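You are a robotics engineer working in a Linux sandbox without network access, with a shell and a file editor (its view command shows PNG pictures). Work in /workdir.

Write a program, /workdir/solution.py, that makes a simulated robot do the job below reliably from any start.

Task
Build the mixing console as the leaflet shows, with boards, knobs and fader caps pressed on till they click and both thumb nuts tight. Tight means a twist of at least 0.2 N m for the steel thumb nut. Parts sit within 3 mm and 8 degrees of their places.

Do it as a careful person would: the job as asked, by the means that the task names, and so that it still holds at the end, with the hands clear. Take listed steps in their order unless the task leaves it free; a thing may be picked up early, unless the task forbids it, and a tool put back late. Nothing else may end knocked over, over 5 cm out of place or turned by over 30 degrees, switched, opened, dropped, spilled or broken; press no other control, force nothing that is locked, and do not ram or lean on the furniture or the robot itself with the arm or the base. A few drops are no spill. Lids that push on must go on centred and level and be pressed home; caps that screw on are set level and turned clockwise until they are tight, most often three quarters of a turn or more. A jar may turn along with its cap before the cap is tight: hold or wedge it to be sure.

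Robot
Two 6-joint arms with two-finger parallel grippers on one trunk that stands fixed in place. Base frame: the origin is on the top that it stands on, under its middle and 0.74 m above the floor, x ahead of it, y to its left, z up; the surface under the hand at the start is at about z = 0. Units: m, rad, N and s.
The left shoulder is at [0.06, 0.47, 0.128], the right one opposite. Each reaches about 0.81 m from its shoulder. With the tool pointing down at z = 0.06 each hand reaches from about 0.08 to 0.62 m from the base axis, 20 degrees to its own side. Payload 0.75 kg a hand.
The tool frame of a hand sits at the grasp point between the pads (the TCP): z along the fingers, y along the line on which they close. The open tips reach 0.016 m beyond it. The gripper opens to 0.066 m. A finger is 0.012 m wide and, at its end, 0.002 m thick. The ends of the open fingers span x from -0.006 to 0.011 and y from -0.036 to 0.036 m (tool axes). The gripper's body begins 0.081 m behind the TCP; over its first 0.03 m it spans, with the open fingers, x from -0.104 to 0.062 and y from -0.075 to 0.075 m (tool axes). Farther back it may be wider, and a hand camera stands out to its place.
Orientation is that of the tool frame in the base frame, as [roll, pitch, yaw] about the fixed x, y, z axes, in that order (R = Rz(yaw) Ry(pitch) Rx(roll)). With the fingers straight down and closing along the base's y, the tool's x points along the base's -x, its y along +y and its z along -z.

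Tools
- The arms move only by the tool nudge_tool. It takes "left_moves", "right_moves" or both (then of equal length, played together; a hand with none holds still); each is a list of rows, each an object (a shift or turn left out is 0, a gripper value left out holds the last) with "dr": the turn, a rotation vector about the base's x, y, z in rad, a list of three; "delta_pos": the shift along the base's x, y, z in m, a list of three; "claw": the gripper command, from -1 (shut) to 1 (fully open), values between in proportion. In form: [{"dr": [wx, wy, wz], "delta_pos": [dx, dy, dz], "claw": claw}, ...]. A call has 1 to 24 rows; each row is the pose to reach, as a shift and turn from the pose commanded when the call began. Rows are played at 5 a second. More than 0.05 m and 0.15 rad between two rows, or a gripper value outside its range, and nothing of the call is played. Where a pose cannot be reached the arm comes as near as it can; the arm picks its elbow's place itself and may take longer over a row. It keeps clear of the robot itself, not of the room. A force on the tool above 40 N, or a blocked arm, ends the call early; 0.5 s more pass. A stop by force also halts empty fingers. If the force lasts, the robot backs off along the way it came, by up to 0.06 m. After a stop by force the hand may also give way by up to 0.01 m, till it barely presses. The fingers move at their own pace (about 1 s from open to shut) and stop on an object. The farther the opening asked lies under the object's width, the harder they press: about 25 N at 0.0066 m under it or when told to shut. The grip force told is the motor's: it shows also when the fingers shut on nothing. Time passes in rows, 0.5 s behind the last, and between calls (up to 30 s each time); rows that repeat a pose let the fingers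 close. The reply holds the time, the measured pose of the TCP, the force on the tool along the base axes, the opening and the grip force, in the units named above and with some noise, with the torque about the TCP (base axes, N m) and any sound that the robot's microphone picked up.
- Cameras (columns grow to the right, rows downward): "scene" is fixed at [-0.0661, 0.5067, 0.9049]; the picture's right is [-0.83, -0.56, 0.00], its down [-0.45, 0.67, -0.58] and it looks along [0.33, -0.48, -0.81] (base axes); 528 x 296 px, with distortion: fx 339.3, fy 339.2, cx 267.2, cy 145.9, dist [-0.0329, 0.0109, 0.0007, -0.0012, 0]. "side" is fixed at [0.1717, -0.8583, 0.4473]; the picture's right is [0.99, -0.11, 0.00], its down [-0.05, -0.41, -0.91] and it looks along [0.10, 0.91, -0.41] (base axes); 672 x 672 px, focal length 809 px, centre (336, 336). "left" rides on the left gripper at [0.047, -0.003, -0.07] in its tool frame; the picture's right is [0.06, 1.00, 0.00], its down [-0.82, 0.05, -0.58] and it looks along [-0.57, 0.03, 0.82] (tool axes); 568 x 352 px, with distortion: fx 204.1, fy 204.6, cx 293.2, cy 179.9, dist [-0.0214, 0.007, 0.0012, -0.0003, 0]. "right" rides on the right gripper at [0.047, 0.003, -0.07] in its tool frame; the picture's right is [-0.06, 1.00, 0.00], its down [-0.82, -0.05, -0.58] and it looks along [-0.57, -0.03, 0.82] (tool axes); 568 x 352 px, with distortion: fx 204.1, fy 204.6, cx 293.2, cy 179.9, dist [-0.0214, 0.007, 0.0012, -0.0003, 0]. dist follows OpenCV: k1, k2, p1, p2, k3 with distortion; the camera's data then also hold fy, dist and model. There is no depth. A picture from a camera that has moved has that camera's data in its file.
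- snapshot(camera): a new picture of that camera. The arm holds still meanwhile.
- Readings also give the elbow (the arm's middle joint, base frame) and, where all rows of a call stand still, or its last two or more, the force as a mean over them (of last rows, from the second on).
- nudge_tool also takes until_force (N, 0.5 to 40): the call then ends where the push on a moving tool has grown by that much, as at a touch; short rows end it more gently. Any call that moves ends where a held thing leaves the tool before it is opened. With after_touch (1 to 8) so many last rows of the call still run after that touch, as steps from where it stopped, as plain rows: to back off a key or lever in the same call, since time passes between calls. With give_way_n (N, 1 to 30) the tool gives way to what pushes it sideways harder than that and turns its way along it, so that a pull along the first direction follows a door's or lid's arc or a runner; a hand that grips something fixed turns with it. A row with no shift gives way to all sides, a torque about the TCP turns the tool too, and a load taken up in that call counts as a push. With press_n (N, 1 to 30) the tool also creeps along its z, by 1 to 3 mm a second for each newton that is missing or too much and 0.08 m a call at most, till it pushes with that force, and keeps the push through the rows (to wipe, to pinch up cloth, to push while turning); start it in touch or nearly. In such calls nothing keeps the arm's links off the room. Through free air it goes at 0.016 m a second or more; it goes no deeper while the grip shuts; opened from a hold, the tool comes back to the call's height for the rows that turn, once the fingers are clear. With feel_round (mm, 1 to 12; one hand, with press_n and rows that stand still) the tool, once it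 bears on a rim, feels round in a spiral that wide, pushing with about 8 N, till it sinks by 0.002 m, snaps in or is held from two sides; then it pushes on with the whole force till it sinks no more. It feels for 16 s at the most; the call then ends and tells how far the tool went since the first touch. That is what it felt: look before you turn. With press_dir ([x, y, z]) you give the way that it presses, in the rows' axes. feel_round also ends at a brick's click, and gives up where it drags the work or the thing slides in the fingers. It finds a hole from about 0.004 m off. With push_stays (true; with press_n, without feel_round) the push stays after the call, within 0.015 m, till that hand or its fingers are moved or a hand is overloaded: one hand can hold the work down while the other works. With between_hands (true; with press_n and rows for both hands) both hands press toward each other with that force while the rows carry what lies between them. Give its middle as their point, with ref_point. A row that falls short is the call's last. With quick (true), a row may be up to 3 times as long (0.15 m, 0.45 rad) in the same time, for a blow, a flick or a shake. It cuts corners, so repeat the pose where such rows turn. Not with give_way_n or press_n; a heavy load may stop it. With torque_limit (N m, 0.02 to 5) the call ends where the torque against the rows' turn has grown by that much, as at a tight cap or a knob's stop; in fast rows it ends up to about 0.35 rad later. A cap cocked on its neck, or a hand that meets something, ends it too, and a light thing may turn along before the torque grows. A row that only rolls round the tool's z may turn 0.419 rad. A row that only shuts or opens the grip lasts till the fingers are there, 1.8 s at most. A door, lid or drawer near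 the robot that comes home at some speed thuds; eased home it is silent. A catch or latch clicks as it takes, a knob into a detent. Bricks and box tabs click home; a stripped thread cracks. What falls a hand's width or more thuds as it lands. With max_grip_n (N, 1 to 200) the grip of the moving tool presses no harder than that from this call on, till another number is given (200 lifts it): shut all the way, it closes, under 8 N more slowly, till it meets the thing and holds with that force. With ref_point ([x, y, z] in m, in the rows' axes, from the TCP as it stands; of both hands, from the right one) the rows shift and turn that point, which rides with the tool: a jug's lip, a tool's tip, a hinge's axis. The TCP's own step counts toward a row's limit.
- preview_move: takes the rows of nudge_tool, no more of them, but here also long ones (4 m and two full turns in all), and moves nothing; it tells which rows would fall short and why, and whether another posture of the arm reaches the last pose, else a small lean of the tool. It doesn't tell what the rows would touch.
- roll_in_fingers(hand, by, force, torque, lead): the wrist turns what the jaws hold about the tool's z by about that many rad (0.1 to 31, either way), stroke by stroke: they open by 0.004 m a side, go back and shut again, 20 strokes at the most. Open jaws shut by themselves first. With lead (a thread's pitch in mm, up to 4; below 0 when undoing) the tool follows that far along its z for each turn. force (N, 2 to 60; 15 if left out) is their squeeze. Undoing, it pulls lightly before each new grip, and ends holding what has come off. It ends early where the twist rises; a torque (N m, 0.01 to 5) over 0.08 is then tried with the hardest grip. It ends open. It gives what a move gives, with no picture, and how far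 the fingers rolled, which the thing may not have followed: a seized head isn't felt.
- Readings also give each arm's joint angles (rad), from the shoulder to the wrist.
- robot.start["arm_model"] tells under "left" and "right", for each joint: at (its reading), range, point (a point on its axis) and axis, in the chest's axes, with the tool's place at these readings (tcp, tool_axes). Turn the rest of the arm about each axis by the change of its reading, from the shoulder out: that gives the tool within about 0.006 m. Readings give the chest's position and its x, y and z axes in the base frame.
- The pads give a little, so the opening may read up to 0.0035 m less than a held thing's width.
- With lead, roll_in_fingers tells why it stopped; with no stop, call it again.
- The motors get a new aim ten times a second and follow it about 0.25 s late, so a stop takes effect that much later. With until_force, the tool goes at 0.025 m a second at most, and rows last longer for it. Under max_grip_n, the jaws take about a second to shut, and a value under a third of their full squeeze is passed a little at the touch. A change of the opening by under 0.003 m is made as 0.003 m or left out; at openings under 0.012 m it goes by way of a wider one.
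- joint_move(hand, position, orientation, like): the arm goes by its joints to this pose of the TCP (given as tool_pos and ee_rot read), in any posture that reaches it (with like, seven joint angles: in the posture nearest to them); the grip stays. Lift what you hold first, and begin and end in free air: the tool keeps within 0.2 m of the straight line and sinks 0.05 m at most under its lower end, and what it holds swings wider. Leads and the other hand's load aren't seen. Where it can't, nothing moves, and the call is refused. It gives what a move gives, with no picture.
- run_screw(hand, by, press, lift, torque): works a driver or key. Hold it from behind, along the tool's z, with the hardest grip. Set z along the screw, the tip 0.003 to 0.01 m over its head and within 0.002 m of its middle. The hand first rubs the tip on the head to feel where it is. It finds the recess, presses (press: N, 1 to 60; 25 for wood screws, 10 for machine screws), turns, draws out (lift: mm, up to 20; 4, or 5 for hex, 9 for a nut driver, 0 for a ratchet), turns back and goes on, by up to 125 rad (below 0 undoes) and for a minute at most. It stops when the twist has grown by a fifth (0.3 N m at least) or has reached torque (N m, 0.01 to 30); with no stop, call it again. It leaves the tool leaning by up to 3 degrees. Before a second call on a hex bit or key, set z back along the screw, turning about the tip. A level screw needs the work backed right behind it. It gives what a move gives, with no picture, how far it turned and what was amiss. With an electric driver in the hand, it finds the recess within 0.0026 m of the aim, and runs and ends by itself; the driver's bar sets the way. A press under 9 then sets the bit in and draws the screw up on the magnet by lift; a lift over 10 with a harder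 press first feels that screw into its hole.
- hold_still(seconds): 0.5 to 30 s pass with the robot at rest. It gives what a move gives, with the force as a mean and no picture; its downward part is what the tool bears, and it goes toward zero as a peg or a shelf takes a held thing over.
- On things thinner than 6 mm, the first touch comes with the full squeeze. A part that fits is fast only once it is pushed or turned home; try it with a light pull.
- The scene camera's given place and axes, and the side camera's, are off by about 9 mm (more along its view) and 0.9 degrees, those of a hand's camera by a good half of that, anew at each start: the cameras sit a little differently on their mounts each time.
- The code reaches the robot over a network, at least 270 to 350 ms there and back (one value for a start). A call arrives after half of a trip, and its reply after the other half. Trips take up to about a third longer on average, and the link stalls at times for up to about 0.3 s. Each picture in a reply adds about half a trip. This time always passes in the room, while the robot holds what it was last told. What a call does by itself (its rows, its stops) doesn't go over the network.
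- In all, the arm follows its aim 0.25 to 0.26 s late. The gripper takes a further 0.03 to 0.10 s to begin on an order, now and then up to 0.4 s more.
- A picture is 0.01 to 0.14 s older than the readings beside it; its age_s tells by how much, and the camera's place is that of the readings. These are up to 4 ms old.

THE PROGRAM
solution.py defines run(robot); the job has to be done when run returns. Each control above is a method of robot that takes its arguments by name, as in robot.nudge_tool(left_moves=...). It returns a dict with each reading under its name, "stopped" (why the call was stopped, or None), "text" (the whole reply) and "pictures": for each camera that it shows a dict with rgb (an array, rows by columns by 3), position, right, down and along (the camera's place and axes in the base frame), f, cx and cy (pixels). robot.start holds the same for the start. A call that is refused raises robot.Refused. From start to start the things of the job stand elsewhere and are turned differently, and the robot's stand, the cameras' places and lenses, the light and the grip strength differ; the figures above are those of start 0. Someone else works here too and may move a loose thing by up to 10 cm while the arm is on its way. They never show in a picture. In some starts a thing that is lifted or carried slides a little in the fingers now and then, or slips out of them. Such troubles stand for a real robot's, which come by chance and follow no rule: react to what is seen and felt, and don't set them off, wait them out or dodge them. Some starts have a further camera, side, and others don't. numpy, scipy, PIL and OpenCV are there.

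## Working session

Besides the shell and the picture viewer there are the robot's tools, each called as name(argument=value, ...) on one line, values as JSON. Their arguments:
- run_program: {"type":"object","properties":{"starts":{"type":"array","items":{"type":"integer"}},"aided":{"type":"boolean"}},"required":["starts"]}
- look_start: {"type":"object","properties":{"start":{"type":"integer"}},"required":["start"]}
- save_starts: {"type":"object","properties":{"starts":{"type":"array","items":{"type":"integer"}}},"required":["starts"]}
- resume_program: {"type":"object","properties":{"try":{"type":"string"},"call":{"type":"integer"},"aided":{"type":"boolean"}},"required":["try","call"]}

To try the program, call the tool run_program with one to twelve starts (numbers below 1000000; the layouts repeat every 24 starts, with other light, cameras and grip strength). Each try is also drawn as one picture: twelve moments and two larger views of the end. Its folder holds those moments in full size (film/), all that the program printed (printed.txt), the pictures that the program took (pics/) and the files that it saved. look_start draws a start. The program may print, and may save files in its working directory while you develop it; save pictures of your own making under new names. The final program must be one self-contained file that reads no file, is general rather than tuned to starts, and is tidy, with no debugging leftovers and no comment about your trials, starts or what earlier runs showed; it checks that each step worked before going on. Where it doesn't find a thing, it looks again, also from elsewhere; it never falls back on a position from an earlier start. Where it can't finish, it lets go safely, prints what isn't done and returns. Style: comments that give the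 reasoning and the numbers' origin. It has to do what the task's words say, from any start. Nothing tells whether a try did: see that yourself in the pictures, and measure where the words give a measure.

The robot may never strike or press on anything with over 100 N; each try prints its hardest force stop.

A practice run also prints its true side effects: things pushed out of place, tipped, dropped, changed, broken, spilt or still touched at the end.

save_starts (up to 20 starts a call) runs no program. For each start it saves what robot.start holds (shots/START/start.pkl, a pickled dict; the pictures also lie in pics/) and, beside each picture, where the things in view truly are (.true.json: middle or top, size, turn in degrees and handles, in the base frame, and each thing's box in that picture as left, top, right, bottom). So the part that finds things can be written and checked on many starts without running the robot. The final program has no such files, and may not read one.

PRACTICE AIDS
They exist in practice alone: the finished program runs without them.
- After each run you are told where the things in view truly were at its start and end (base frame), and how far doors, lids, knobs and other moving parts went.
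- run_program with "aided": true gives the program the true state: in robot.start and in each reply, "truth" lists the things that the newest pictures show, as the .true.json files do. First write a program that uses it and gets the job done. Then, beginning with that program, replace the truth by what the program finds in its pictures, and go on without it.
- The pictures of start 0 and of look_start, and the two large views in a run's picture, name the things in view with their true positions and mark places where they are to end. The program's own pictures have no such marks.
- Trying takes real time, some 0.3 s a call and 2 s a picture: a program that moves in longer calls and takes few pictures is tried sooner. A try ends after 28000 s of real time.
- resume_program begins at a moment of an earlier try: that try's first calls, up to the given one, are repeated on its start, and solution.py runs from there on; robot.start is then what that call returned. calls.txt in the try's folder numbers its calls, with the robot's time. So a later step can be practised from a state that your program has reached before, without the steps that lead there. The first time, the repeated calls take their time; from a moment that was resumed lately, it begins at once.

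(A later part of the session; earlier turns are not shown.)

```bash
cd /workdir; cat src/e_fingers.py src/f_arm.py src/g_belief.py src/h_motion.py
```

```text
# ---------------------------------------------------------------------------
# The fingers as their own camera sees them. They tell how the camera sits on
# its mount, and they hide part of each picture.
# ---------------------------------------------------------------------------

# Straight outline edges of the finger on the tool's +y side (mm, tool axes, y
# from its pad), triangulated from pictures at several openings: along the
# back, across the tip, and along the far side of the pad.
FINGER_EDGES = np.array([[[18.96, 25.15, -35.97], [8.27, 1.75, 17.23]],
                         [[5.32, -0.08, 17.32], [-3.97, -0.07, 15.68]],
                         [[-2.07, 0.08, 14.89], [-28.24, 7.5, -56.78]]])
# The stretch of each edge that is clear of corners and of the finger's root.
FINGER_STRETCHES = (np.linspace(0.35, 0.95, 24), np.linspace(0.2, 0.8, 8), np.linspace(0.05, 0.9, 30))
# The rounded root of the finger, which stands out towards the camera.
FINGER_ROOT = np.array([[22.8, 5.6, -44.7], [23.2, 25.6, -43.4], [24.3, 26.4, -49.3], [23.0, 45.0, -56.4],
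                        [14.6, 45.0, -65.8], [14.6, 28.0, -65.8], [11.1, 7.0, -65.9]])


def on_finger(points, side, opening):
    return (points * MM + [0, opening / 2, 0]) * [1, side, 1]


def finger_trace(view, tool, opening):
    """The fingers' edges in the tool's frame; tool is that frame in the camera's."""
    points, along = [], []
    for side in (1, -1):
        for (start, end), stretch in zip(on_finger(FINGER_EDGES, side, opening), FINGER_STRETCHES):
            points.append(start + np.outer(stretch, end - start))
            along.append(np.tile(side * (end - start) / norm(end - start), (len(stretch), 1)))
    points, along = np.concatenate(points), np.concatenate(along)
    keep = view.shows(view.project(apply(tool, points)))
    dark, behind = np.full((keep.sum(), 3), 35.0), np.full((keep.sum(), 3), 125.0)
    return Trace(points[keep], along[keep], dark, behind, np.zeros(keep.sum(), int))


def hide_fingers(view, tool, opening):
    for side in (1, -1):
        edges = view.project(apply(tool, on_finger(FINGER_EDGES.reshape(-1, 3), side, opening)))
        root = view.project(apply(tool, on_finger(FINGER_ROOT, side, opening)))
        for corners in (np.vstack([edges, root[-2:]]), root):
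            hull = cv2.convexHull(np.rint(corners).astype(np.int32))
            cv2.fillConvexPoly(view.open, hull, 0)
            cv2.polylines(view.open, [hull], True, 0, 5)



# ---------------------------------------------------------------------------
# The arm's geometry, from its arm_model with all joints at zero: it then
# points straight up. Joints: waist, shoulder, elbow, forearm, wrist, roll.
# ---------------------------------------------------------------------------

UPPER_ARM = np.array([0.0595, 0.0, 0.3])
FOREARM, WRIST_TO_TOOL = 0.3, 0.2
JOINT_AXES = np.eye(3)[[2, 1, 1, 2, 1, 2]]
JOINT_LINKS = np.array([[0, 0, 0], UPPER_ARM, [0, 0, 0], UP * FOREARM, [0, 0, 0], UP * WRIST_TO_TOOL])
JOINT_LOW = np.array([-3.054, -1.815, 0.035, -3.054, -1.833, -3.054])
JOINT_HIGH = np.array([3.054, 1.222, 3.107, 3.054, 2.199, 3.054])
LEAST_BEND = 0.45  # of the elbow, which is straight at 0.2


def forward(angles):
    """The tool's pose from the shoulder, and how each joint moves it (a column each, in the tool's axes)."""
    frame, screws = np.eye(4), []
    for axis, link, turned in zip(JOINT_AXES, JOINT_LINKS, turn(JOINT_AXES * np.c_[angles])):
        way = frame[:3, :3] @ axis
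        screws.append(np.r_[way, np.cross(frame[:3, 3], way)])
        frame = frame @ pose(turned @ link, turned)
    return frame, adjoint(inverse(frame)) @ np.array(screws).T


def backward(tool):
    """Joint angles for a tool pose (elbow up, wrist bent down), or None if it is too far."""
    wrist = apply(tool, -UP * WRIST_TO_TOOL)
    span, upper = norm(wrist), norm(UPPER_ARM)
    if not 0.12 < span < upper + FOREARM:
        return None
    slope = np.arctan2(norm(wrist[:2]), wrist[2])
    first = slope - np.arccos((span ** 2 + upper ** 2 - FOREARM ** 2) / (2 * span * upper))
    second = slope + np.arccos((span ** 2 + FOREARM ** 2 - upper ** 2) / (2 * span * FOREARM))
    waist, lift = np.arctan2(wrist[1], wrist[0]), first - np.arctan2(UPPER_ARM[0], UPPER_ARM[2])
    rest = (turn(UP * waist) @ turn([0, second, 0])).T @ tool[:3, :3]
    return np.array([waist, lift, second - lift, np.arctan2(rest[1, 2], rest[0, 2]),
                     np.arccos(np.clip(rest[2, 2], -1, 1)), np.arctan2(rest[2, 1], -rest[2, 0])])


# ---------------------------------------------------------------------------
# What is known of all poses: one Kalman filter over a tree of frames. The
# arms' own errors are in it too, so each picture of a part corrects both.
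# ---------------------------------------------------------------------------

class Belief:
    def __init__(self):
        self.nodes, self.covariance = [], np.zeros((0, 0))

    def add(self, node):
        self.nodes.append(node)
        self.covariance = np.pad(self.covariance, (0, 6))
        return slice(len(self.covariance) - 6, len(self.covariance))

    def relate(self, node, viewer):
        """A node's pose in another's frame (None: the room's), and its slopes by all unknowns."""
        frame, slopes = node.locate()
        if viewer is not None:
            origin, own = viewer.locate()
            frame = inverse(origin) @ frame
            slopes = slopes - adjoint(inverse(frame)) @ own
        return frame, slopes

    def expect(self, node, viewer):
        frame, slopes = self.relate(node, viewer)
        return frame, slopes @ self.covariance @ slopes.T

    def learn(self, node, viewer, fit):
        """Takes in a fitted pose. The second round mends what the first got wrong by being linear."""
        total = np.zeros(len(self.covariance))
        for _ in range(2):
            frame, slopes = self.relate(node, viewer)
            cross = self.covariance @ slopes.T
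            doubt = slopes @ cross + fit.inexact
            gain = cross @ np.linalg.inv(np.eye(6) + fit.information @ doubt)
            miss = twist_of(inverse(fit.frame) @ frame) - slopes @ total
            change = gain @ (fit.pull - fit.information @ miss) - total
            for other in self.nodes:
                other.correct(change[other.slot])
            total += change
        self.covariance -= gain @ fit.information @ cross.T
        self.covariance = (self.covariance + self.covariance.T) / 2


class Node:
    """A frame with an uncertain pose in its parent's frame (None: the room's)."""

    def __init__(self, belief, frame, covariance, parent=None):
        self.belief, self.slot = belief, belief.add(self)
        self.reset(frame, covariance, parent)

    def reset(self, frame, covariance, parent=None):
        self.frame, self.parent = frame, parent
        self.belief.covariance[self.slot] = self.belief.covariance[:, self.slot] = 0
        self.loosen(covariance)

    def loosen(self, covariance):
        self.belief.covariance[self.slot, self.slot] += covariance

    def hang_on(self, parent):
        """Changes the parent, but neither the pose in the room nor what is known of it."""
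        self.frame, slopes = self.belief.relate(self, parent)
        self.parent, covariance = parent, self.belief.covariance
        covariance[self.slot] = slopes @ covariance
        covariance[:, self.slot] = covariance @ slopes.T

    def correct(self, change):
        self.frame = self.frame @ twist(change)

    def own_slopes(self):
        return np.eye(6)

    def locate(self):
        if self.parent is None:
            origin, slopes = np.eye(4), np.zeros((6, len(self.belief.covariance)))
        else:
            origin, slopes = self.parent.locate()
            slopes = adjoint(inverse(self.frame)) @ slopes
        slopes[:, self.slot] += self.own_slopes()
        return origin @ self.frame, slopes

    @property
    def pose(self):
        return self.frame if self.parent is None else self.parent.pose @ self.frame


class Joints(Node):
    """From shoulder to tool. Its unknowns are the errors of the six joint readings."""

    def __init__(self, belief, parent):
        # The tool is 2 to 6 degrees off its reading, and most of that is in the wrist.
        super().__init__(belief, np.eye(4), np.diag(np.array([1.1, 0.8, 0.8, 2.5, 1.8, 3.2]) * DEG) ** 2, parent)
        self.errors = np.array([0, 0.5, 0, 0, 0, 0]) * DEG  # the shoulder gives under the arm's weight
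        self.turn_to(np.zeros(6))

    def turn_to(self, readings):
        self.readings = readings
        self.frame, self.screws = forward(readings + self.errors)

    def correct(self, change):
        self.errors = self.errors + change
        self.turn_to(self.readings)

    def own_slopes(self):
        return self.screws


class Flex(Node):
    """What the joint errors leave unexplained. It holds only near where it was seen."""

    SIZE = spread([0.25, 0.25, 0.25], 0.55)

    def __init__(self, belief, parent):
        super().__init__(belief, np.eye(4), self.SIZE, parent)

    def fade(self, way):
        kept = np.exp(-(way + MM) / 0.1)
        self.frame = twist(kept * twist_of(self.frame))
        self.belief.covariance[self.slot] *= kept
        self.belief.covariance[:, self.slot] *= kept
        self.loosen((1 - kept ** 2) * self.SIZE)


# ---------------------------------------------------------------------------
# Moving an arm. Each joint is a spring between its aim and where it is, with
# friction. So the arm keeps count of its aims, and the rows of a call are the
# steps from the old aims' pose to the new ones'.
# ---------------------------------------------------------------------------

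# The hand cameras' nominal mounts, from the robot's description.
MOUNTS = {"left": twist(np.array([-0.4894, -0.4620, 1.4603, 0.0472, -0.0028, -0.0701])),
          "right": twist(np.array([-0.4686, -0.4978, 1.5754, 0.0472, 0.0028, -0.0701]))}
DOWN = np.diag([-1.0, 1.0, -1.0])  # fingers down, camera on the robot's side
FULL_OPENING, TIP = 0.066, 0.0165  # the tips reach this far beyond the TCP
STIFFNESS = np.array([240, 220, 400, 60, 150, 10])  # N m a rad, from motor torque against lag
LAG_SCATTER = np.array([3, 12, 7, 3, 4, 4]) * 1e-3  # where friction leaves each joint (rad)
MIRROR = {"left": np.array([-1, 1, 1, -1, 1, -1]), "right": np.ones(6)}  # the signs of the joint readings


def sag(angles):
    """How far (rad) the joints hang below their aims under the arm's weight."""
    return np.array([0, 47 * norm(forward(angles)[0][:2, 3]), 5.5, 0, 0, 0]) * 1e-3


def slack(angles):
    """How far an aim has to lead its joint to make it slide. The shoulder's grows with its load."""
    return np.array([2.5, 8 + 25 * norm(forward(angles)[0][:2, 3]), 6.5, 3, 3.7, 3.5]) * 1e-3


def way_between(start, end, count):
    """Joint angles along a way of the tool that curves round the shoulder, or None if it leaves the reach."""
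    ends = [forward(angles)[0][:3, 3] for angles in (start, end)]
    way = []
    for (out, bearing, up), angles in zip(np.linspace(*[(np.hypot(x, y), np.arctan2(y, x), z) for x, y, z in ends], count + 1),
                                          np.linspace(start, end, count + 1)):
        # Turning as the joints would keeps the wrist's roll within its range.
        way.append(backward(pose(turn(UP * bearing) @ [out, 0, up], forward(angles)[0][:3, :3])))
    return None if any(angles is None for angles in way) else np.array(way)


def fits_rows(aims):
    poses = [forward(aim)[0] for aim in aims]
    steps = np.array([step_between(*pair) for pair in zip(poses, poses[1:])])
    return norm(steps[:, :3]).max() < 0.14 and norm(steps[:, 3:]).max() < 0.048


class Setback(Exception):
    """A step didn't work, and has to be begun again."""


class Link:
    """Makes the robot's calls, and hands each reply to both arms."""

    def __init__(self, robot):
        self.robot, self.arms, self.clicks = robot, [], 0

    def call(self, name, **arguments):
        try:
            reply = getattr(self.robot, name)(**arguments)
        except self.robot.Refused as refusal:
            raise Setback(f"{name} was refused: {refusal}")
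        heard = str(reply.get("heard"))
        self.clicks += heard.count("snap") + heard.count("click") - heard.count("pop")  # it pops as it comes loose
        if "time_s" in reply:
            for arm in self.arms:
                arm.take_reply(reply)
        return reply


class Arm:
    def __init__(self, link, belief, hand):
        self.link, self.hand, start = link, hand, link.robot.start
        self.shoulder = np.add(start["arm_model"][hand]["point"][1], start["chest position"])
        self.base = Node(belief, pose(self.shoulder), spread([0.35, 0.35, 0.05], [4, 4, 2]))
        self.joints = Joints(belief, self.base)
        self.tool = Flex(belief, self.joints)
        self.camera = Node(belief, MOUNTS[hand], spread(0.4, [3, 3, 7]), self.tool)
        self.picture_offsets, self.held = [], None
        link.arms.append(self)
        self.take_reply(start)
        self.forget_aims()

    # Readings

    def take_reply(self, reply):
        self.angles = np.delete(reply[f"{self.hand}_joint angles"], 2) * MIRROR[self.hand]  # the third is no joint
        axes = Rotation.from_euler("xyz", reply[f"{self.hand}_ee_rot"]).as_matrix()
        self.take_reading(pose(reply[f"{self.hand}_tool_pos"] - self.shoulder, axes))
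        self.opening = reply[f"{self.hand}_opening"]
        self.twist = -axes[:, 2] @ reply[f"{self.hand}_ft_torque"]  # against a clockwise roll
        self.force = np.array(reply.get(f"{self.hand}_mean force", reply[f"{self.hand}_force"]))  #DEV

    def take_reading(self, reading):
        """Finds the joint angles that agree best with a read pose and with the read angles."""
        before, self.reading = self.joints.frame, reading
        frame, screws = forward(self.angles)
        weights = np.repeat([1, 4.5], 3)  # all angles scatter by 0.55 mrad, the place by 0.12 mm
        slopes, miss = screws * weights[:, None], twist_of(inverse(frame) @ reading) * weights
        self.joints.turn_to(self.angles + np.linalg.solve(np.eye(6) + slopes.T @ slopes, slopes.T @ miss))
        moved = twist_of(inverse(before) @ self.joints.frame)
        if norm(moved) > 0.003:
            self.tool.fade(norm(moved[3:]) + 0.1 * norm(moved[:3]))

    def take_picture(self, picture):
        """The arm creeps between calls, so its pose is read anew from the camera's place.

        That place differs from the arm's own readings by two steady offsets, one in
        the room and one along the camera's view. All pictures so far tell these.
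        """
        axes = Rotation.from_matrix(np.array([picture["right"], picture["down"], picture["along"]]).T)
        read = pose(picture["position"] - self.shoulder, axes.as_matrix()) @ inverse(MOUNTS[self.hand])
        slopes = np.c_[np.eye(6), np.r_[0, 0, 0, picture["along"]]]
        self.picture_offsets.append(np.c_[slopes, step_between(read, self.reading)])
        table = np.vstack(self.picture_offsets)
        self.take_reading(stepped(read, slopes @ np.linalg.lstsq(table[:, :-1], table[:, -1], rcond=None)[0]))
        self.tool.fade(0)
        return View(picture)

    def forget_aims(self):
        """At the start, and after a stop, the robot aims at where the arm is."""
        self.aims, self.trust = self.joints.readings - sag(self.joints.readings), 0
        self.mend_aims()

    def mend_aims(self):
        """In free air the joints rest near their aims, which tells by what steady offset the count is wrong."""
        frame, screws = forward(self.aims)
        by_offset = np.linalg.inv(np.vstack([screws[:3], frame[:3, :3] @ screws[3:]]))
        slopes = by_offset / LAG_SCATTER[:, None]
        lag = (self.joints.readings - sag(self.aims) - self.aims) / LAG_SCATTER
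        self.trust = 0.92 * self.trust + slopes.T @ slopes
        self.aims = self.aims + by_offset @ np.linalg.solve(self.trust, slopes.T @ np.clip(lag, -5, 5))

    # Reach

    def angles_for(self, goal):
        """The joint readings at which the tool truly is at goal, or None."""
        angles = backward(inverse(self.base.frame) @ goal @ inverse(self.tool.frame))
        return None if angles is None else angles - self.joints.errors

    def margin(self, goal):
        """How far (rad) the joints stay from their ends and from a straight elbow or wrist."""
        angles = self.angles_for(goal)
        if angles is None:
            return -1.0
        # Near its foot the upper arm leans back. A wall may stand right beside the foot, so
        # it mustn't lean out sideways beyond the foot's rim.
        inward = -np.sin(angles[0]) * np.sign(self.shoulder[1])
        outward = (0.02 - UPPER_ARM[2] * np.sin(min(angles[1], 0))) * inward + 0.045 * abs(np.cos(angles[0]))
        return min((angles - JOINT_LOW).min(), (JOINT_HIGH - angles).min(), angles[2] - LEAST_BEND, angles[4] - 0.3,
                   7 * (0.113 - outward))

    def within_reach(self, goal, margin=0.0):
        """The goal, or a pose a little nearer or farther if the arm would be too straight or too bent."""
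        out = (goal[:3, 3] - self.shoulder) * [1, 1, 0]
        for shift in sorted(np.arange(-40, 41) * 2.5 * MM, key=abs):
            other = pose(goal[:3, 3] + shift * out / norm(out), goal[:3, :3])
            if self.margin(other) > margin:
                return other
        return goal

    def turns_to(self, goal):
        angles = self.angles_for(goal)
        if angles is None:
            raise Setback(f"a pose is out of the {self.hand} arm's reach")
        return angles - self.joints.readings

    # Moves

    def send(self, steps, opening=None, **options):
        """One call, with a row for each step. Tells why it was stopped, if it was."""
        rows = [{"dr": step[:3].tolist(), "delta_pos": step[3:].tolist()} for step in steps]
        if opening is not None:
            rows[0]["claw"] = float(np.clip(2 * opening / FULL_OPENING - 1, -1, 1))
        reply = self.link.call("nudge_tool", **{f"{self.hand}_moves": rows}, **options)
        trail(self, reply)  #DEV
        stop = reply["stopped"] or next((reply[key] for key in reply if "out of reach" in key), None)
        if stop:
            self.forget_aims()
        return stop

    def play(self, aims, opening=None):
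        """Plays a row for each set of aims, less than half a turn in each call."""
        for first in range(0, len(aims), 22):
            start, some = forward(self.aims)[0], aims[first:first + 22]
            self.aims = some[-1]
            stop = self.send([step_between(start, forward(aim)[0]) for aim in some], opening)
            if stop:
                raise Setback(f"the {self.hand} arm stopped: {stop}")

    def roll(self, angle, pace, opening, **options):
        """Sets the fingers, then turns the last joint alone. Tells whether a torque limit ended that."""
        axis = forward(self.aims)[0][:3, 2]
        angles = np.linspace(0, angle, int(abs(angle) / pace) + 2)
        self.aims = self.aims + np.eye(6)[5] * angle
        stop = self.send([np.r_[axis * part, 0, 0, 0] for part in angles], opening, **options)
        note("  ROLL", angle, self.joints.readings[5], "lag", (self.aims - self.joints.readings)[5] * 1e3, "twist", self.twist, self.force, self.opening * 1e3, self.tool.pose[:3, 3] * 1e3)  #DEV
        if stop and "torque" not in stop:
            raise Setback(f"the {self.hand} arm stopped: {stop}")
        return bool(stop)

    def turn_joints(self, turns, pace, opening=None, free=True):
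        """The aims lead each joint by its slack, and end with no lead, so that nothing creeps on."""
        start = self.joints.readings
        whole = step_between(forward(start)[0], forward(start + turns)[0])
        for count in itertools.count(1 + int(max(norm(whole[3:]) / pace, norm(whole[:3]) / 0.13))):
            way = way_between(start, start + turns, count)
            if way is None or count > 100:
                raise Setback(f"a way is out of the {self.hand} arm's reach")
            signs = np.clip(np.diff(way, axis=0) * count / 0.0008, -1, 1)
            rest = way - [sag(angles) for angles in way]
            aims = rest + np.vstack([signs, signs[-1]]) * [slack(angles) for angles in way]
            aims = [*aims, *[aims[-1]] * (1 if pace < 0.005 else 2), rest[-1]]
            if fits_rows([self.aims] + aims):
                break
        self.play(aims, opening)
        DBG.moves.append((DBG.n, self.hand, start, turns, pace, free, self.aims, self.joints.readings))  #DEV
        if free:
            self.mend_aims()

    def move(self, goal, pace=0.035, opening=None, free=True):
        """Goes straight to goal at pace metres a row."""
        self.turn_joints(self.turns_to(goal), pace, opening, free)

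    def miss(self, goal, point):
        """The turn and shift from where a point (in the tool's frame) is to where goal puts it."""
        return step_between(self.tool.pose @ pose(point), goal @ pose(point))

    def creep(self, step, point, free=True):
        """A small, exact move of such a point, at the cost of a slight lean.

        Waist and elbow stay as they are: they stick and jump, and on long levers.
        """
        screws = np.kron(np.eye(2), self.tool.pose[:3, :3]) @ adjoint(inverse(pose(point))) @ self.joints.screws
        turns, used = np.zeros(6), [1, 3, 4, 5]
        turns[used] = np.linalg.solve(screws[2:, used], step[2:])
        self.turn_joints(turns, 0.0025, free=free)

    def settle(self, goal, point, tolerance, lever=0.02):
        """Brings a point, and all within lever of it, to goal; the height needn't be as exact."""
        for _ in range(5):
            miss = self.miss(goal, point)
            note("   settle", miss * U)  #DEV
            miss[5] *= abs(miss[5]) > 1.2 * MM
            if norm(np.r_[miss[2] * lever, miss[3:]]) < tolerance:
                return
            if norm(miss[3:5]) > 4 * MM or abs(miss[5]) > 0.02:
                self.move(goal, 0.004)
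            else:
                self.creep(miss, point)
        if norm(self.miss(goal, point)[3:5]) > 7 * MM:  # half the width of the smallest part
            raise Setback(f"the {self.hand} hand doesn't get where it is sent")

    def bear(self, force, point):
        """Presses a point that is in touch straight down with some newtons."""
        push = self.tool.pose[:3, :3].T @ -UP * force
        give = self.joints.screws.T @ np.r_[np.cross(point, push), push] / STIFFNESS
        aims = self.joints.readings - sag(self.aims) + give
        count = 1 + int(np.abs(aims - self.aims).max() / 0.012)
        # The joints' friction takes about a second to pass the force on.
        self.play([*np.linspace(self.aims, aims, count + 1)[1:], *[aims] * (4 if force else 2)])

    def set_opening(self, opening):
        self.play([self.aims], opening)
```

```bash
cd /workdir; cat src/i_spot.py src/j_sight.py
```

```text
# ---------------------------------------------------------------------------
# Spotting a thing on the mat by its colours, with no idea of where it lies.
# ---------------------------------------------------------------------------

MAT = (115, 140, 122)
GLARE = 40  # added to strong colours, to lie between how they look with and without it


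def tint(rgb):
    """A colour's difference from the mat's; logarithmic, so that the light shifts all alike."""
    return np.log((np.float32(rgb) + 15) / (np.float32(MAT) + 15)) @ OPPONENT.T


def tint_picture(view):
    """All tints of a view, less the cast that the mat shows in it."""
    tints, cast = tint(view.smooth), np.zeros(3, np.float32)
    samples = tints[::6, ::6][view.open[::6, ::6] > 0]
    for width in (0.1, 0.07, 0.05, 0.04):
        weights = np.exp(-0.5 * (norm((samples - cast) * [0.2, 1, 1]) / width) ** 2)
        cast = np.float32((weights @ samples + cast) / (weights.sum() + 1))
    return tints - cast


def is_strong(tints):
    return norm(tints[..., 1:]) > 0.3


def likeness(seen, wanted):
    """1 where a tint leaves the mat's in the wanted direction and far enough, down to 0."""
    # Glare washes a strong colour out, so there the brightness counts little and the hue much.
    strong = is_strong(wanted)
    weights = np.float32(np.where(strong[..., None], [0.25, 1, 1], 1))
    seen, wanted = seen * weights, wanted * weights
    along = (seen * wanted).sum(axis=-1) / norm(wanted)
    aligned = np.clip(along / (norm(seen) + 1e-6), 0, 1) ** 3
    return np.clip(along / (0.4 * norm(wanted)), 0, 1) * np.where(strong, aligned ** 2, aligned)


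def bareness(seen):
    """1 for the mat, in light or shade."""
    return np.clip(2 - norm(seen * np.float32([0.3, 1, 1])) / 0.08, 0, 1)


def scattered(points, count):
    """Some of the points, as far from each other as can be."""
    picked, distance = [], norm(points - points.mean(axis=0))
    for _ in range(min(count, len(points))):
        picked.append(points[np.argmax(distance)])
        distance = np.minimum(distance, norm(points - picked[-1]))
    return np.array(picked)


class Pattern:
    """Groups of points that should show a colour each, and a ring that should show the mat."""

    def __init__(self, groups, ring, height, step, period=2 * np.pi):
        # The thing itself hides the mat behind it, so the ring is tried at foot and top.
        self.points = np.float32(np.vstack([points for points, _ in groups] + [ring, ring + UP * height]))
        self.wanted = np.vstack([np.tile(tint(colour), (len(points), 1)) for points, colour in groups])
        sizes = np.array([len(points) for points, _ in groups] + [len(ring)])
        self.members = np.float32(np.repeat(np.eye(len(sizes)), sizes, axis=0))
        self.weights = np.r_[np.sqrt(sizes[:-1]) / np.sqrt(sizes[:-1]).sum(), 1]
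        self.radius, self.step, self.period = norm(ring).max(), step, period
        self.yaws = np.linspace(0, period, int(0.6 * period * self.radius / step) + 1, endpoint=False)
        angles = np.arange(6) * np.pi / 3
        self.core = 0.4 * norm(ring).min() * np.c_[np.cos(angles), np.sin(angles), 0 * angles]
        self.core = np.vstack([self.core, np.zeros(3)]) + UP * groups[0][0][:, 2].mean()

    @staticmethod
    def sample(view, points):
        pixels = np.float32(view.project(points))
        return cv2.remap(view.tints, pixels, None, cv2.INTER_LINEAR), view.shows(pixels)

    def scores(self, view, room, places, yaws):
        """From 0 to 1 for each place and yaw; room is the room's frame in the camera's."""
        turns = np.float32(room[:3, :3] @ turn(np.outer(yaws, UP)))
        seen, shown = self.sample(view, self.points @ turns.transpose(0, 2, 1) + np.float32(apply(room, places))[:, None])
        count = len(self.wanted)
        ring = bareness(seen[:, count:])
        if is_strong(self.wanted[0]):  # more of its own colour: it is the corner of something larger
            ring = ring - 0.7 * likeness(seen[:, count:], self.wanted[0]) ** 2
        ring = np.maximum(*np.split(ring * shown[:, count:], 2, axis=1))
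        match = np.hstack([likeness(seen[:, :count], self.wanted), ring])
        shown = shown[:, :len(self.members)]
        # A hidden point counts as a poor match, but less than one that is seen.
        means = np.where(shown, match, 0.05) @ self.members / (np.where(shown, 1, 0.25) @ self.members)
        return np.exp(np.log(np.maximum(0.97 * means, 0) + 0.03) @ self.weights)

    def spot(self, view, room, middle, reach, count):
        """The best few poses within reach of a point, as (score, pose) pairs."""
        places = grid(middle - reach, middle + reach, self.step).reshape(-1, 3)
        places = places[view.shows(view.project(apply(room, places[:, None] + self.core))).any(axis=1)]
        hopeful = []
        for some in np.array_split(places, len(places) // 20000 + 1) if len(places) else ():
            seen, shown = self.sample(view, apply(room, some[:, None] + self.core))
            hopeful += list(some[(likeness(seen, self.wanted[0]) * shown).sum(axis=1) > 0.3 * shown.sum(axis=1)])
        if not hopeful:
            return []
        places, found = np.array(hopeful[:30000]), []
        table = np.array([self.scores(view, room, places, [yaw]) for yaw in self.yaws])
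        while len(found) < count and table.max() > 0.12:
            row, column = np.unravel_index(table.argmax(), table.shape)
            near = norm(places - places[column]) < self.radius
            alike = np.abs(wrap(self.yaws - self.yaws[row], self.period)) < 2
            # The same thing seen end for end is a rival.
            for rivals in (table * np.outer(alike, near), table * np.outer(~alike, near)):
                row, column = np.unravel_index(rivals.argmax(), table.shape)
                if rivals.max() > 0.12:
                    found.append(self.refine(view, room, places[column], self.yaws[row]))
            table[:, near] = 0
        return found

    def refine(self, view, room, place, yaw):
        for size in (0.6 * self.step, 0.3 * self.step):
            tried = place + size * GUESSES[:80, :3] * [1, 1, 0], yaw + 1.5 * size / self.radius * GUESSES[:80, 3]
            scores = self.scores(view, room, *tried)
            place, yaw = (values[np.argsort(-scores)[:4]].mean(axis=0) for values in tried)
        return scores.max(), pose(place, yaw=yaw)


def pattern_of(shape, period=2 * np.pi):
    """Takes a pattern from a shape as it looks from above."""
    size = shape.high - shape.low
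    step = np.clip(0.2 * size[:2].min(), 3 * MM, 10 * MM)
    ground = grid(shape.low - 0.012, shape.high + 0.012, step / 4)
    rays = ground.reshape(-1, 3) - 10 * UP
    depth, colour = shape.cast(10 * UP, rays)
    points = 10 * UP + np.minimum(depth, 1)[:, None] * rays
    names = np.array([MAT, BLACK, WHITE, *COLOURS.values()])
    name = likeness(tint(colour)[:, None], tint(names[1:])).argmax(axis=1)
    groups = []
    for index in range(len(names) - 1):
        inside = np.uint8((name == index) & np.isfinite(depth)).reshape(ground.shape[:2])
        inside = cv2.erode(inside, np.ones((3, 3), np.uint8)).ravel() > 0
        if inside.sum() >= 12:
            groups.append((inside.sum(), scattered(points[inside], int(1.6 * inside.sum() ** 0.35)),
                           np.median(colour[inside], axis=0) + GLARE * (index > 1)))
    groups.sort(key=lambda group: -group[0])
    groups = [group[1:] for group in groups if group[0] > 0.02 * groups[0][0]]  # a coarse search misses details
    covered = np.uint8(np.isfinite(depth)).reshape(ground.shape[:2])
    # The ring keeps 5 mm off at least, as bright colours bleed that far.
    away = cv2.distanceTransform(1 - covered, cv2.DIST_L2, 5) - max(3, 5 * MM / (step / 4))
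    return Pattern(groups, scattered(ground[(away > 0) & (away < 1.3)], 16), min(size[2], 15 * MM), step, period)


def leaflet_pattern():
    card = apply(LEAFLET_REST, grid([-0.205, 0.005], [0.205, 0.12], 0.05).reshape(-1, 3))
    ring = [[x, -0.012, 0.007] for x in np.linspace(-0.2, 0.2, 9)]
    ring += [[x, y, 0] for x in (-0.222, 0.222) for y in (0.005, 0.02, 0.035)]
    return Pattern([(card, WHITE)], apply(LEAFLET_REST, ring), 0.01, 0.014)


def blots(view, console, frame):
    """Where the faceplate on the console looks darker than it should, as (score, place) pairs."""
    places = grid(console.low, console.high, 2 * MM) + UP * PLATE_TOP * MM
    rays = apply(frame, places + UP * 6 * MM)  # half a small part's height
    pixels, colours = view.project(rays), cast_all([(console, frame)], rays.reshape(-1, 3), MAT)[1]
    bare = (colours.reshape(rays.shape) == CREAM).all(axis=2) & view.shows(pixels)
    bare = cv2.erode(np.uint8(bare), np.ones((3, 3), np.uint8)) > 0
    bare &= rays @ frame[:3, 2] < -0.74 * norm(rays)  # seen steeply, as it mirrors things otherwise
    for handle in HANDLES:  # their shadows
        bare &= (np.abs(places[..., :2] / MM - handle) > (14, 39)).any(axis=2)
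    if bare.any():
        seen = view.colours(pixels).min(axis=2)
        scores = cv2.GaussianBlur(np.clip(3 - 3 * seen / np.median(seen[bare]), 0, 1) * bare, (0, 0), 4)
        for _ in range(3):
            place = places.reshape(-1, 3)[scores.argmax()]
            if scores.max() > 0.17:
                yield scores.max(), place
            scores[norm(places - place) < 0.015] = 0


# ---------------------------------------------------------------------------
# Finding the things and keeping track of them.
# ---------------------------------------------------------------------------

# A thing looks the same after this turn.
PERIODS = {"cap": np.pi, "knob": DEG, "nut": DEG}
# Turned end for end about this y, a thing looks nearly the same: its fader or its dial stays in place.
FALSE_MIDDLES = {"board": -13 * MM, "meter": 1.5 * MM}
# How else a small part can lie after a fall: its turn about z, then its tilt about x (degrees).
TUMBLES = {"nut": [(0, 90), (0, 180)], "knob": [(0, 90), (0, 180)], "cap": [(90, 90), (90, 180), (0, 90)]}
# A large part doesn't tumble, but it may come to lie askew on other things, about this high.
PERCHES = (0.005, 0.025, 0.045)


class Part(Node):
    def __init__(self, belief, kind, shape, colour=None):
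        super().__init__(belief, np.eye(4), np.zeros((6, 6)))
        self.kind, self.shape, self.colour = kind, shape, colour
        self.name = f"{colour} {kind}" if colour else kind
        self.period = PERIODS.get(kind, 2 * np.pi)
        self.rest = LEAFLET_REST if kind == "leaflet" else np.eye(4)  # its pose over a spot on the table
        self.pattern = leaflet_pattern() if kind == "leaflet" else pattern_of(shape, self.period)
        self.roughness = spread(2, 3) * (kind == "leaflet")  # of the easel's lean and ledge
        self.found, self.fallen = False, False
        self.mistakes = []  # places where it was thought to lie after a fall, but didn't
        self.leeway = None  # how it may slide unseen
        self.best_share = 0.0  # of its edges that matched since it was picked up
        self.grip, self.source, self.failures = None, None, collections.Counter()

    @property
    def place(self):
        return self.pose[:3, 3]

    @property
    def loose(self):
        return self.parent is None and self.kind not in ("case", "leaflet")

    @property
    def upright(self):
        return self.rest[2, 2] > 0.9

    @property
    def perched(self):
        return self.fallen and self.kind not in TUMBLES

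    @property
    def unevenness(self):
        return spread([7, 7, 0], [0, 0, 12]) * self.perched

    def rests(self):
        """The ways in which it may lie, each with a turn on the table that its pattern wouldn't tell."""
        yield (np.eye(4) if self.fallen else self.rest), 0
        for yaw, tilt in TUMBLES.get(self.kind, ()) if self.fallen else ():
            rest = self.shape.resting(turn([tilt * DEG, 0, 0]) @ turn(UP * yaw * DEG))
            for turned in np.arange(0, self.period if tilt == 180 else 2 * np.pi, 30 * DEG):
                yield rest, turned

    def lay_down(self, frame, degrees, millimetres, level=0.0):
        """Takes it to be at rest about under a pose."""
        flat, back = frame @ inverse(self.rest), inverse(self.rest)
        doubt = carried(spread([0.05, 0.05, degrees], [millimetres, millimetres, 0.1]), back)
        self.reset(pose([*flat[:2, 3], level], yaw=yaw_of(flat)) @ self.rest, doubt + self.roughness + self.unevenness)
        # The leaflet's long edge tells little of where its ends are.
        along = 20 if self.kind == "leaflet" else 4
        self.found, self.leeway = True, carried(spread([0, 0, min(8, 0.25 / self.shape.radius)], [along, 4, 0]), back)

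    def lose(self):
        """Takes it to have fallen, somewhere near where it was."""
        self.reset(pose(self.place), np.zeros((6, 6)))
        self.found, self.fallen, self.mistakes = False, True, []


class Sight:
    def __init__(self, link, belief):
        self.link, self.belief = link, belief
        # Large things come first, so that no corner of them is taken for a small one.
        things = [("case", case_shape()), ("leaflet", leaflet_shape()), ("plate", plate_shape())]
        things += [("board", board_shape(colour), name) for name, colour in COLOURS.items()]
        things += [("meter", meter_shape())] + [("cap", cap_shape(colour), name) for name, colour in COLOURS.items()]
        things += [("nut", nut_shape())] * len(STUDS) + [("knob", knob_shape())] * len(LANES)
        self.parts = [Part(belief, *thing) for thing in things]

    def check_mount(self, arm, view):
        """Finds how the camera sits on the hand from where it sees the fingers."""
        frame, covariance = self.belief.expect(arm.tool, arm.camera)

        def make_trace(tool):
            return finger_trace(view, tool, arm.opening)

        start = search(view, make_trace, frame, covariance)
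        fit = fit_edges(view, make_trace, start, frame, covariance + spread(0.1, 0.3), (12, 6, 3))
        note("mount", arm.hand, fit.share, fit.count)  #DEV
        if fit.share > 0.6:
            self.belief.learn(arm.tool, arm.camera, fit)

    def snap(self, arm, calibrate=False):
        view = arm.take_picture(self.link.call("snapshot", camera=arm.hand)["pictures"][arm.hand])
        if calibrate:
            self.check_mount(arm, view)
        hide_fingers(view, inverse(arm.camera.frame), arm.opening)
        return view

    def join(self, part, whole):
        """From now on a part is seen as a piece of another."""
        whole.shape = whole.shape.joined(part.shape, apply(inverse(whole.pose), part.place))
        whole.pattern = pattern_of(whole.shape)
        self.parts.remove(part)

    def neighbours(self, arm, part, frame):
        """The other parts that may hide a part or lie behind it, with their poses in the camera's frame."""
        camera, middle, result = inverse(arm.camera.pose), apply(frame, part.shape.centre), []
        for other in self.parts:
            if other.found and other is not part:
                seen = camera @ other.pose
                centre = apply(seen, other.shape.centre)
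                apart = norm(centre / norm(centre) - middle / norm(middle))
                if apart < 1.2 * (other.shape.radius / norm(centre) + part.shape.radius / norm(middle)):
                    result.append((other, seen))
        return result

    def fit(self, arm, view, part, frame, covariance):
        others = self.neighbours(arm, part, frame)

        def make_trace(guess):
            # Most of an error is the camera's, so all that isn't in the hand shares it.
            shared = guess @ inverse(frame)
            bodies = [(other.shape, seen if arm.held in (part, other) else shared @ seen) for other, seen in others]
            return trace(view, part.shape, guess, bodies, MAT)

        start = search(view, make_trace, frame, covariance)
        # A wide reach mends a poor start, but may lure a good one to other edges.
        fit = max((fit_edges(view, make_trace, start, frame, 2 * covariance + spread(0.3, 0.5), reaches)
                   for reaches in ((6, 3), (2, 2))), key=lambda fit: fit.share)
        # Blur makes a thing seem up to half a pixel larger or smaller, and so nearer or farther.
        eye = inverse(fit.frame)[:3, 3]
        error = 0.4 * norm(eye) / (view.focal[0] * part.shape.radius)
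        fit.inexact = fit.inexact + spread(1.5 * error / DEG, 0) + part.roughness
        # A held part shows the same error in picture after picture, so each counts for less.
        fit.inexact[3:, 3:] += np.outer(eye, eye) * error ** 2 * (6 if part is arm.held else 1)
        fit.moved = twist_of(inverse(frame) @ fit.frame); part.last = arm.camera.frame[:3, :3] @ (fit.frame - frame)[:3, 3] * 1e3  #DEV
        return fit

    def track(self, arm, view, part):
        """Looks for a part where it is expected or may have slid to; None if the picture can't tell."""
        frame, covariance = self.belief.expect(part, arm.camera)
        fit, leeway, slid = self.fit(arm, view, part, frame, covariance), part.leeway, False
        DBG.fits.append((part, fit))  #DEV
        if fit.count < 10:
            return None
        if leeway is not None and (fit.share < 0.65 or fit.gain(frame, covariance, leeway) > 3):
            wider = self.fit(arm, view, part, frame, covariance + leeway)
            slid = wider.count >= 12 and wider.share > max(0.65, fit.share - 0.02, 0.84 * part.best_share)
            slid = slid and wider.gain(frame, covariance, leeway) > 3
            if slid:
                note("  SLID", part.name, fit.share, wider.share, wider.gain(frame, covariance, leeway), wider.moved * U); DBG.fits[-1] = part, wider  #DEV
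                part.loosen(leeway)
                fit = wider
        part.best_share = max(part.best_share, fit.share) if part is arm.held else 0.0
        if fit.share > 0.55:
            self.belief.learn(part, arm.camera, fit)
            return True
        return None if fit.share > 0.4 else False  # blur and the hand's shadow can spoil half of the edges

    def check_way_round(self, arm, view, part):
        """Tries a part that has a near twin the other way round too, and keeps the better."""
        if part.kind in FALSE_MIDDLES:
            frame = inverse(arm.camera.pose) @ part.pose
            twin = frame @ pose([0, 2 * FALSE_MIDDLES[part.kind], 0], yaw=np.pi)
            same, other = (self.fit(arm, view, part, guess, spread([0.3, 0.3, 1], [1, 4, 0.5])) for guess in (frame, twin))
            note("  way round", part.name, same.share, other.share)  #DEV
            if other.share > same.share + 0.04:
                part.lay_down(arm.camera.pose @ other.frame, 20, 50)
                self.belief.learn(part, arm.camera, other)

    def is_free(self, arm, part, frame, level):
        """Whether a pose in the camera's frame isn't taken by a larger thing, nor has twice proved wrong."""
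        bodies = [(other.shape, seen) for other, seen in self.neighbours(arm, part, frame)
                  if other.shape.radius >= part.shape.radius]
        depth = cast_all(bodies, apply(frame, [part.shape.centre]), MAT)[0][0]
        mistakes = sum(norm(place - (arm.camera.pose @ frame)[:3, 3]) < 0.02 for place in part.mistakes)
        return (depth > 1 if level else np.isinf(depth)) and mistakes < 2

    def spots(self, arm, view, part):
        """Where the colours speak for a part: a score, a pose in the camera's frame and a level for each."""
        camera, pattern = arm.camera.pose, part.pattern
        # A cut-off corner of a large thing can look like a small one, so those have to show whole.
        least_shown = np.interp(pattern.radius, (0.04, 0.07, 0.12), (0.93, 0.65, 0.5))
        least_score = np.interp(pattern.radius, (0.02, 0.07), (0.45, 0.25)) * (0.7 if part.fallen else 1)
        for level in PERCHES if part.perched else (0,):
            room = inverse(camera) @ pose(UP * level)
            for score, place in pattern.spot(view, room, camera[:3, 3], 1.15 * camera[2, 3], 5):
                shown = view.shows(view.project(apply(room @ place, pattern.points))).mean()
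                if score > least_score and shown > least_shown and self.is_free(arm, part, room @ place @ part.rest, level):
                    yield score, room @ place, level
        if part.fallen and not part.perched:
            case = inverse(camera) @ self.parts[0].pose
            for score, place in blots(view, self.parts[0].shape, case):
                yield score, case @ pose(place), place[2]

    def find(self, arm, view, part):
        """Searches a picture for a part: first by its colours, then by its edges."""
        camera, covariance = self.belief.expect(arm.camera, None)
        pattern, tilt = part.pattern, np.sqrt(np.trace(covariance[:3, :3]) / 3)
        slip = max(0.7 * pattern.step, 0.1 * pattern.radius)
        doubt = spread(np.array([tilt, tilt, 0.7 * pattern.step / pattern.radius]) / DEG,
                       np.array([slip, slip, 0.1 * pattern.step]) / MM) + part.unevenness
        fits = []
        for (score, place, level), (rest, yaw) in itertools.product(self.spots(arm, view, part), part.rests()):
            frame = place @ pose(yaw=yaw) @ rest
            eye = np.r_[0, 0, 0, inverse(frame)[:3, 3]]
            fit = self.fit(arm, view, part, frame, carried(doubt, inverse(rest)) + np.outer(eye, eye) * (0.01 + tilt) ** 2)
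            DBG.cands.append((part.name + f"@{tilt_of(rest) / DEG:.0f},{level}" * part.fallen, score, fit.share, fit.count, (camera @ place)[:2, 3])); DBG.tried.append((part, fit, frame))  #DEV
            if fit.share > 0.7 and self.is_free(arm, part, fit.frame, level):
                fits.append((score * fit.share ** 4, fit, rest, level))
        if fits:
            _, fit, part.rest, level = max(fits, key=lambda entry: entry[0])
            part.lay_down(camera @ fit.frame, 20, 50, level)
            self.belief.learn(part, arm.camera, fit)
            DBG.fits.append((part, fit)); check(part, "found")  #DEV

    def look(self, arm, parts):
        """Takes a picture and tracks some parts in it."""
        view = self.snap(arm)
        result = {part: self.track(arm, view, part) for part in parts}; show(view); return result  #DEV
        return {part: self.track(arm, view, part) for part in parts}

    def take_stock(self, arm, view, parts=None):
        """Checks that the things in view are still there, and searches it for the missing ones."""
        view.tints = tint_picture(view)
        lying = [part for part in parts or self.parts if part.parent is None]
        for part in lying:
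            offset = part.place - arm.camera.pose[:3, 3]
            if part.found and norm(offset[:2]) < part.shape.radius - offset[2]:
                points = apply(inverse(arm.camera.pose) @ part.pose, part.shape.fixed_edges[0][::5])
                shown = view.shows(view.project(points)).mean()
                # Only a full and steep view can tell that a thing is gone.
                telling = part.loose and shown > 0.7 and norm(offset[:2]) < -0.6 * offset[2]
                if shown > 0.3 and self.track(arm, view, part) is False and telling:
                    note("  GONE", part.name)  #DEV
                    part.found = False
        for part in lying:
            if not part.found:
                self.find(arm, view, part)
        show(view)  #DEV
```

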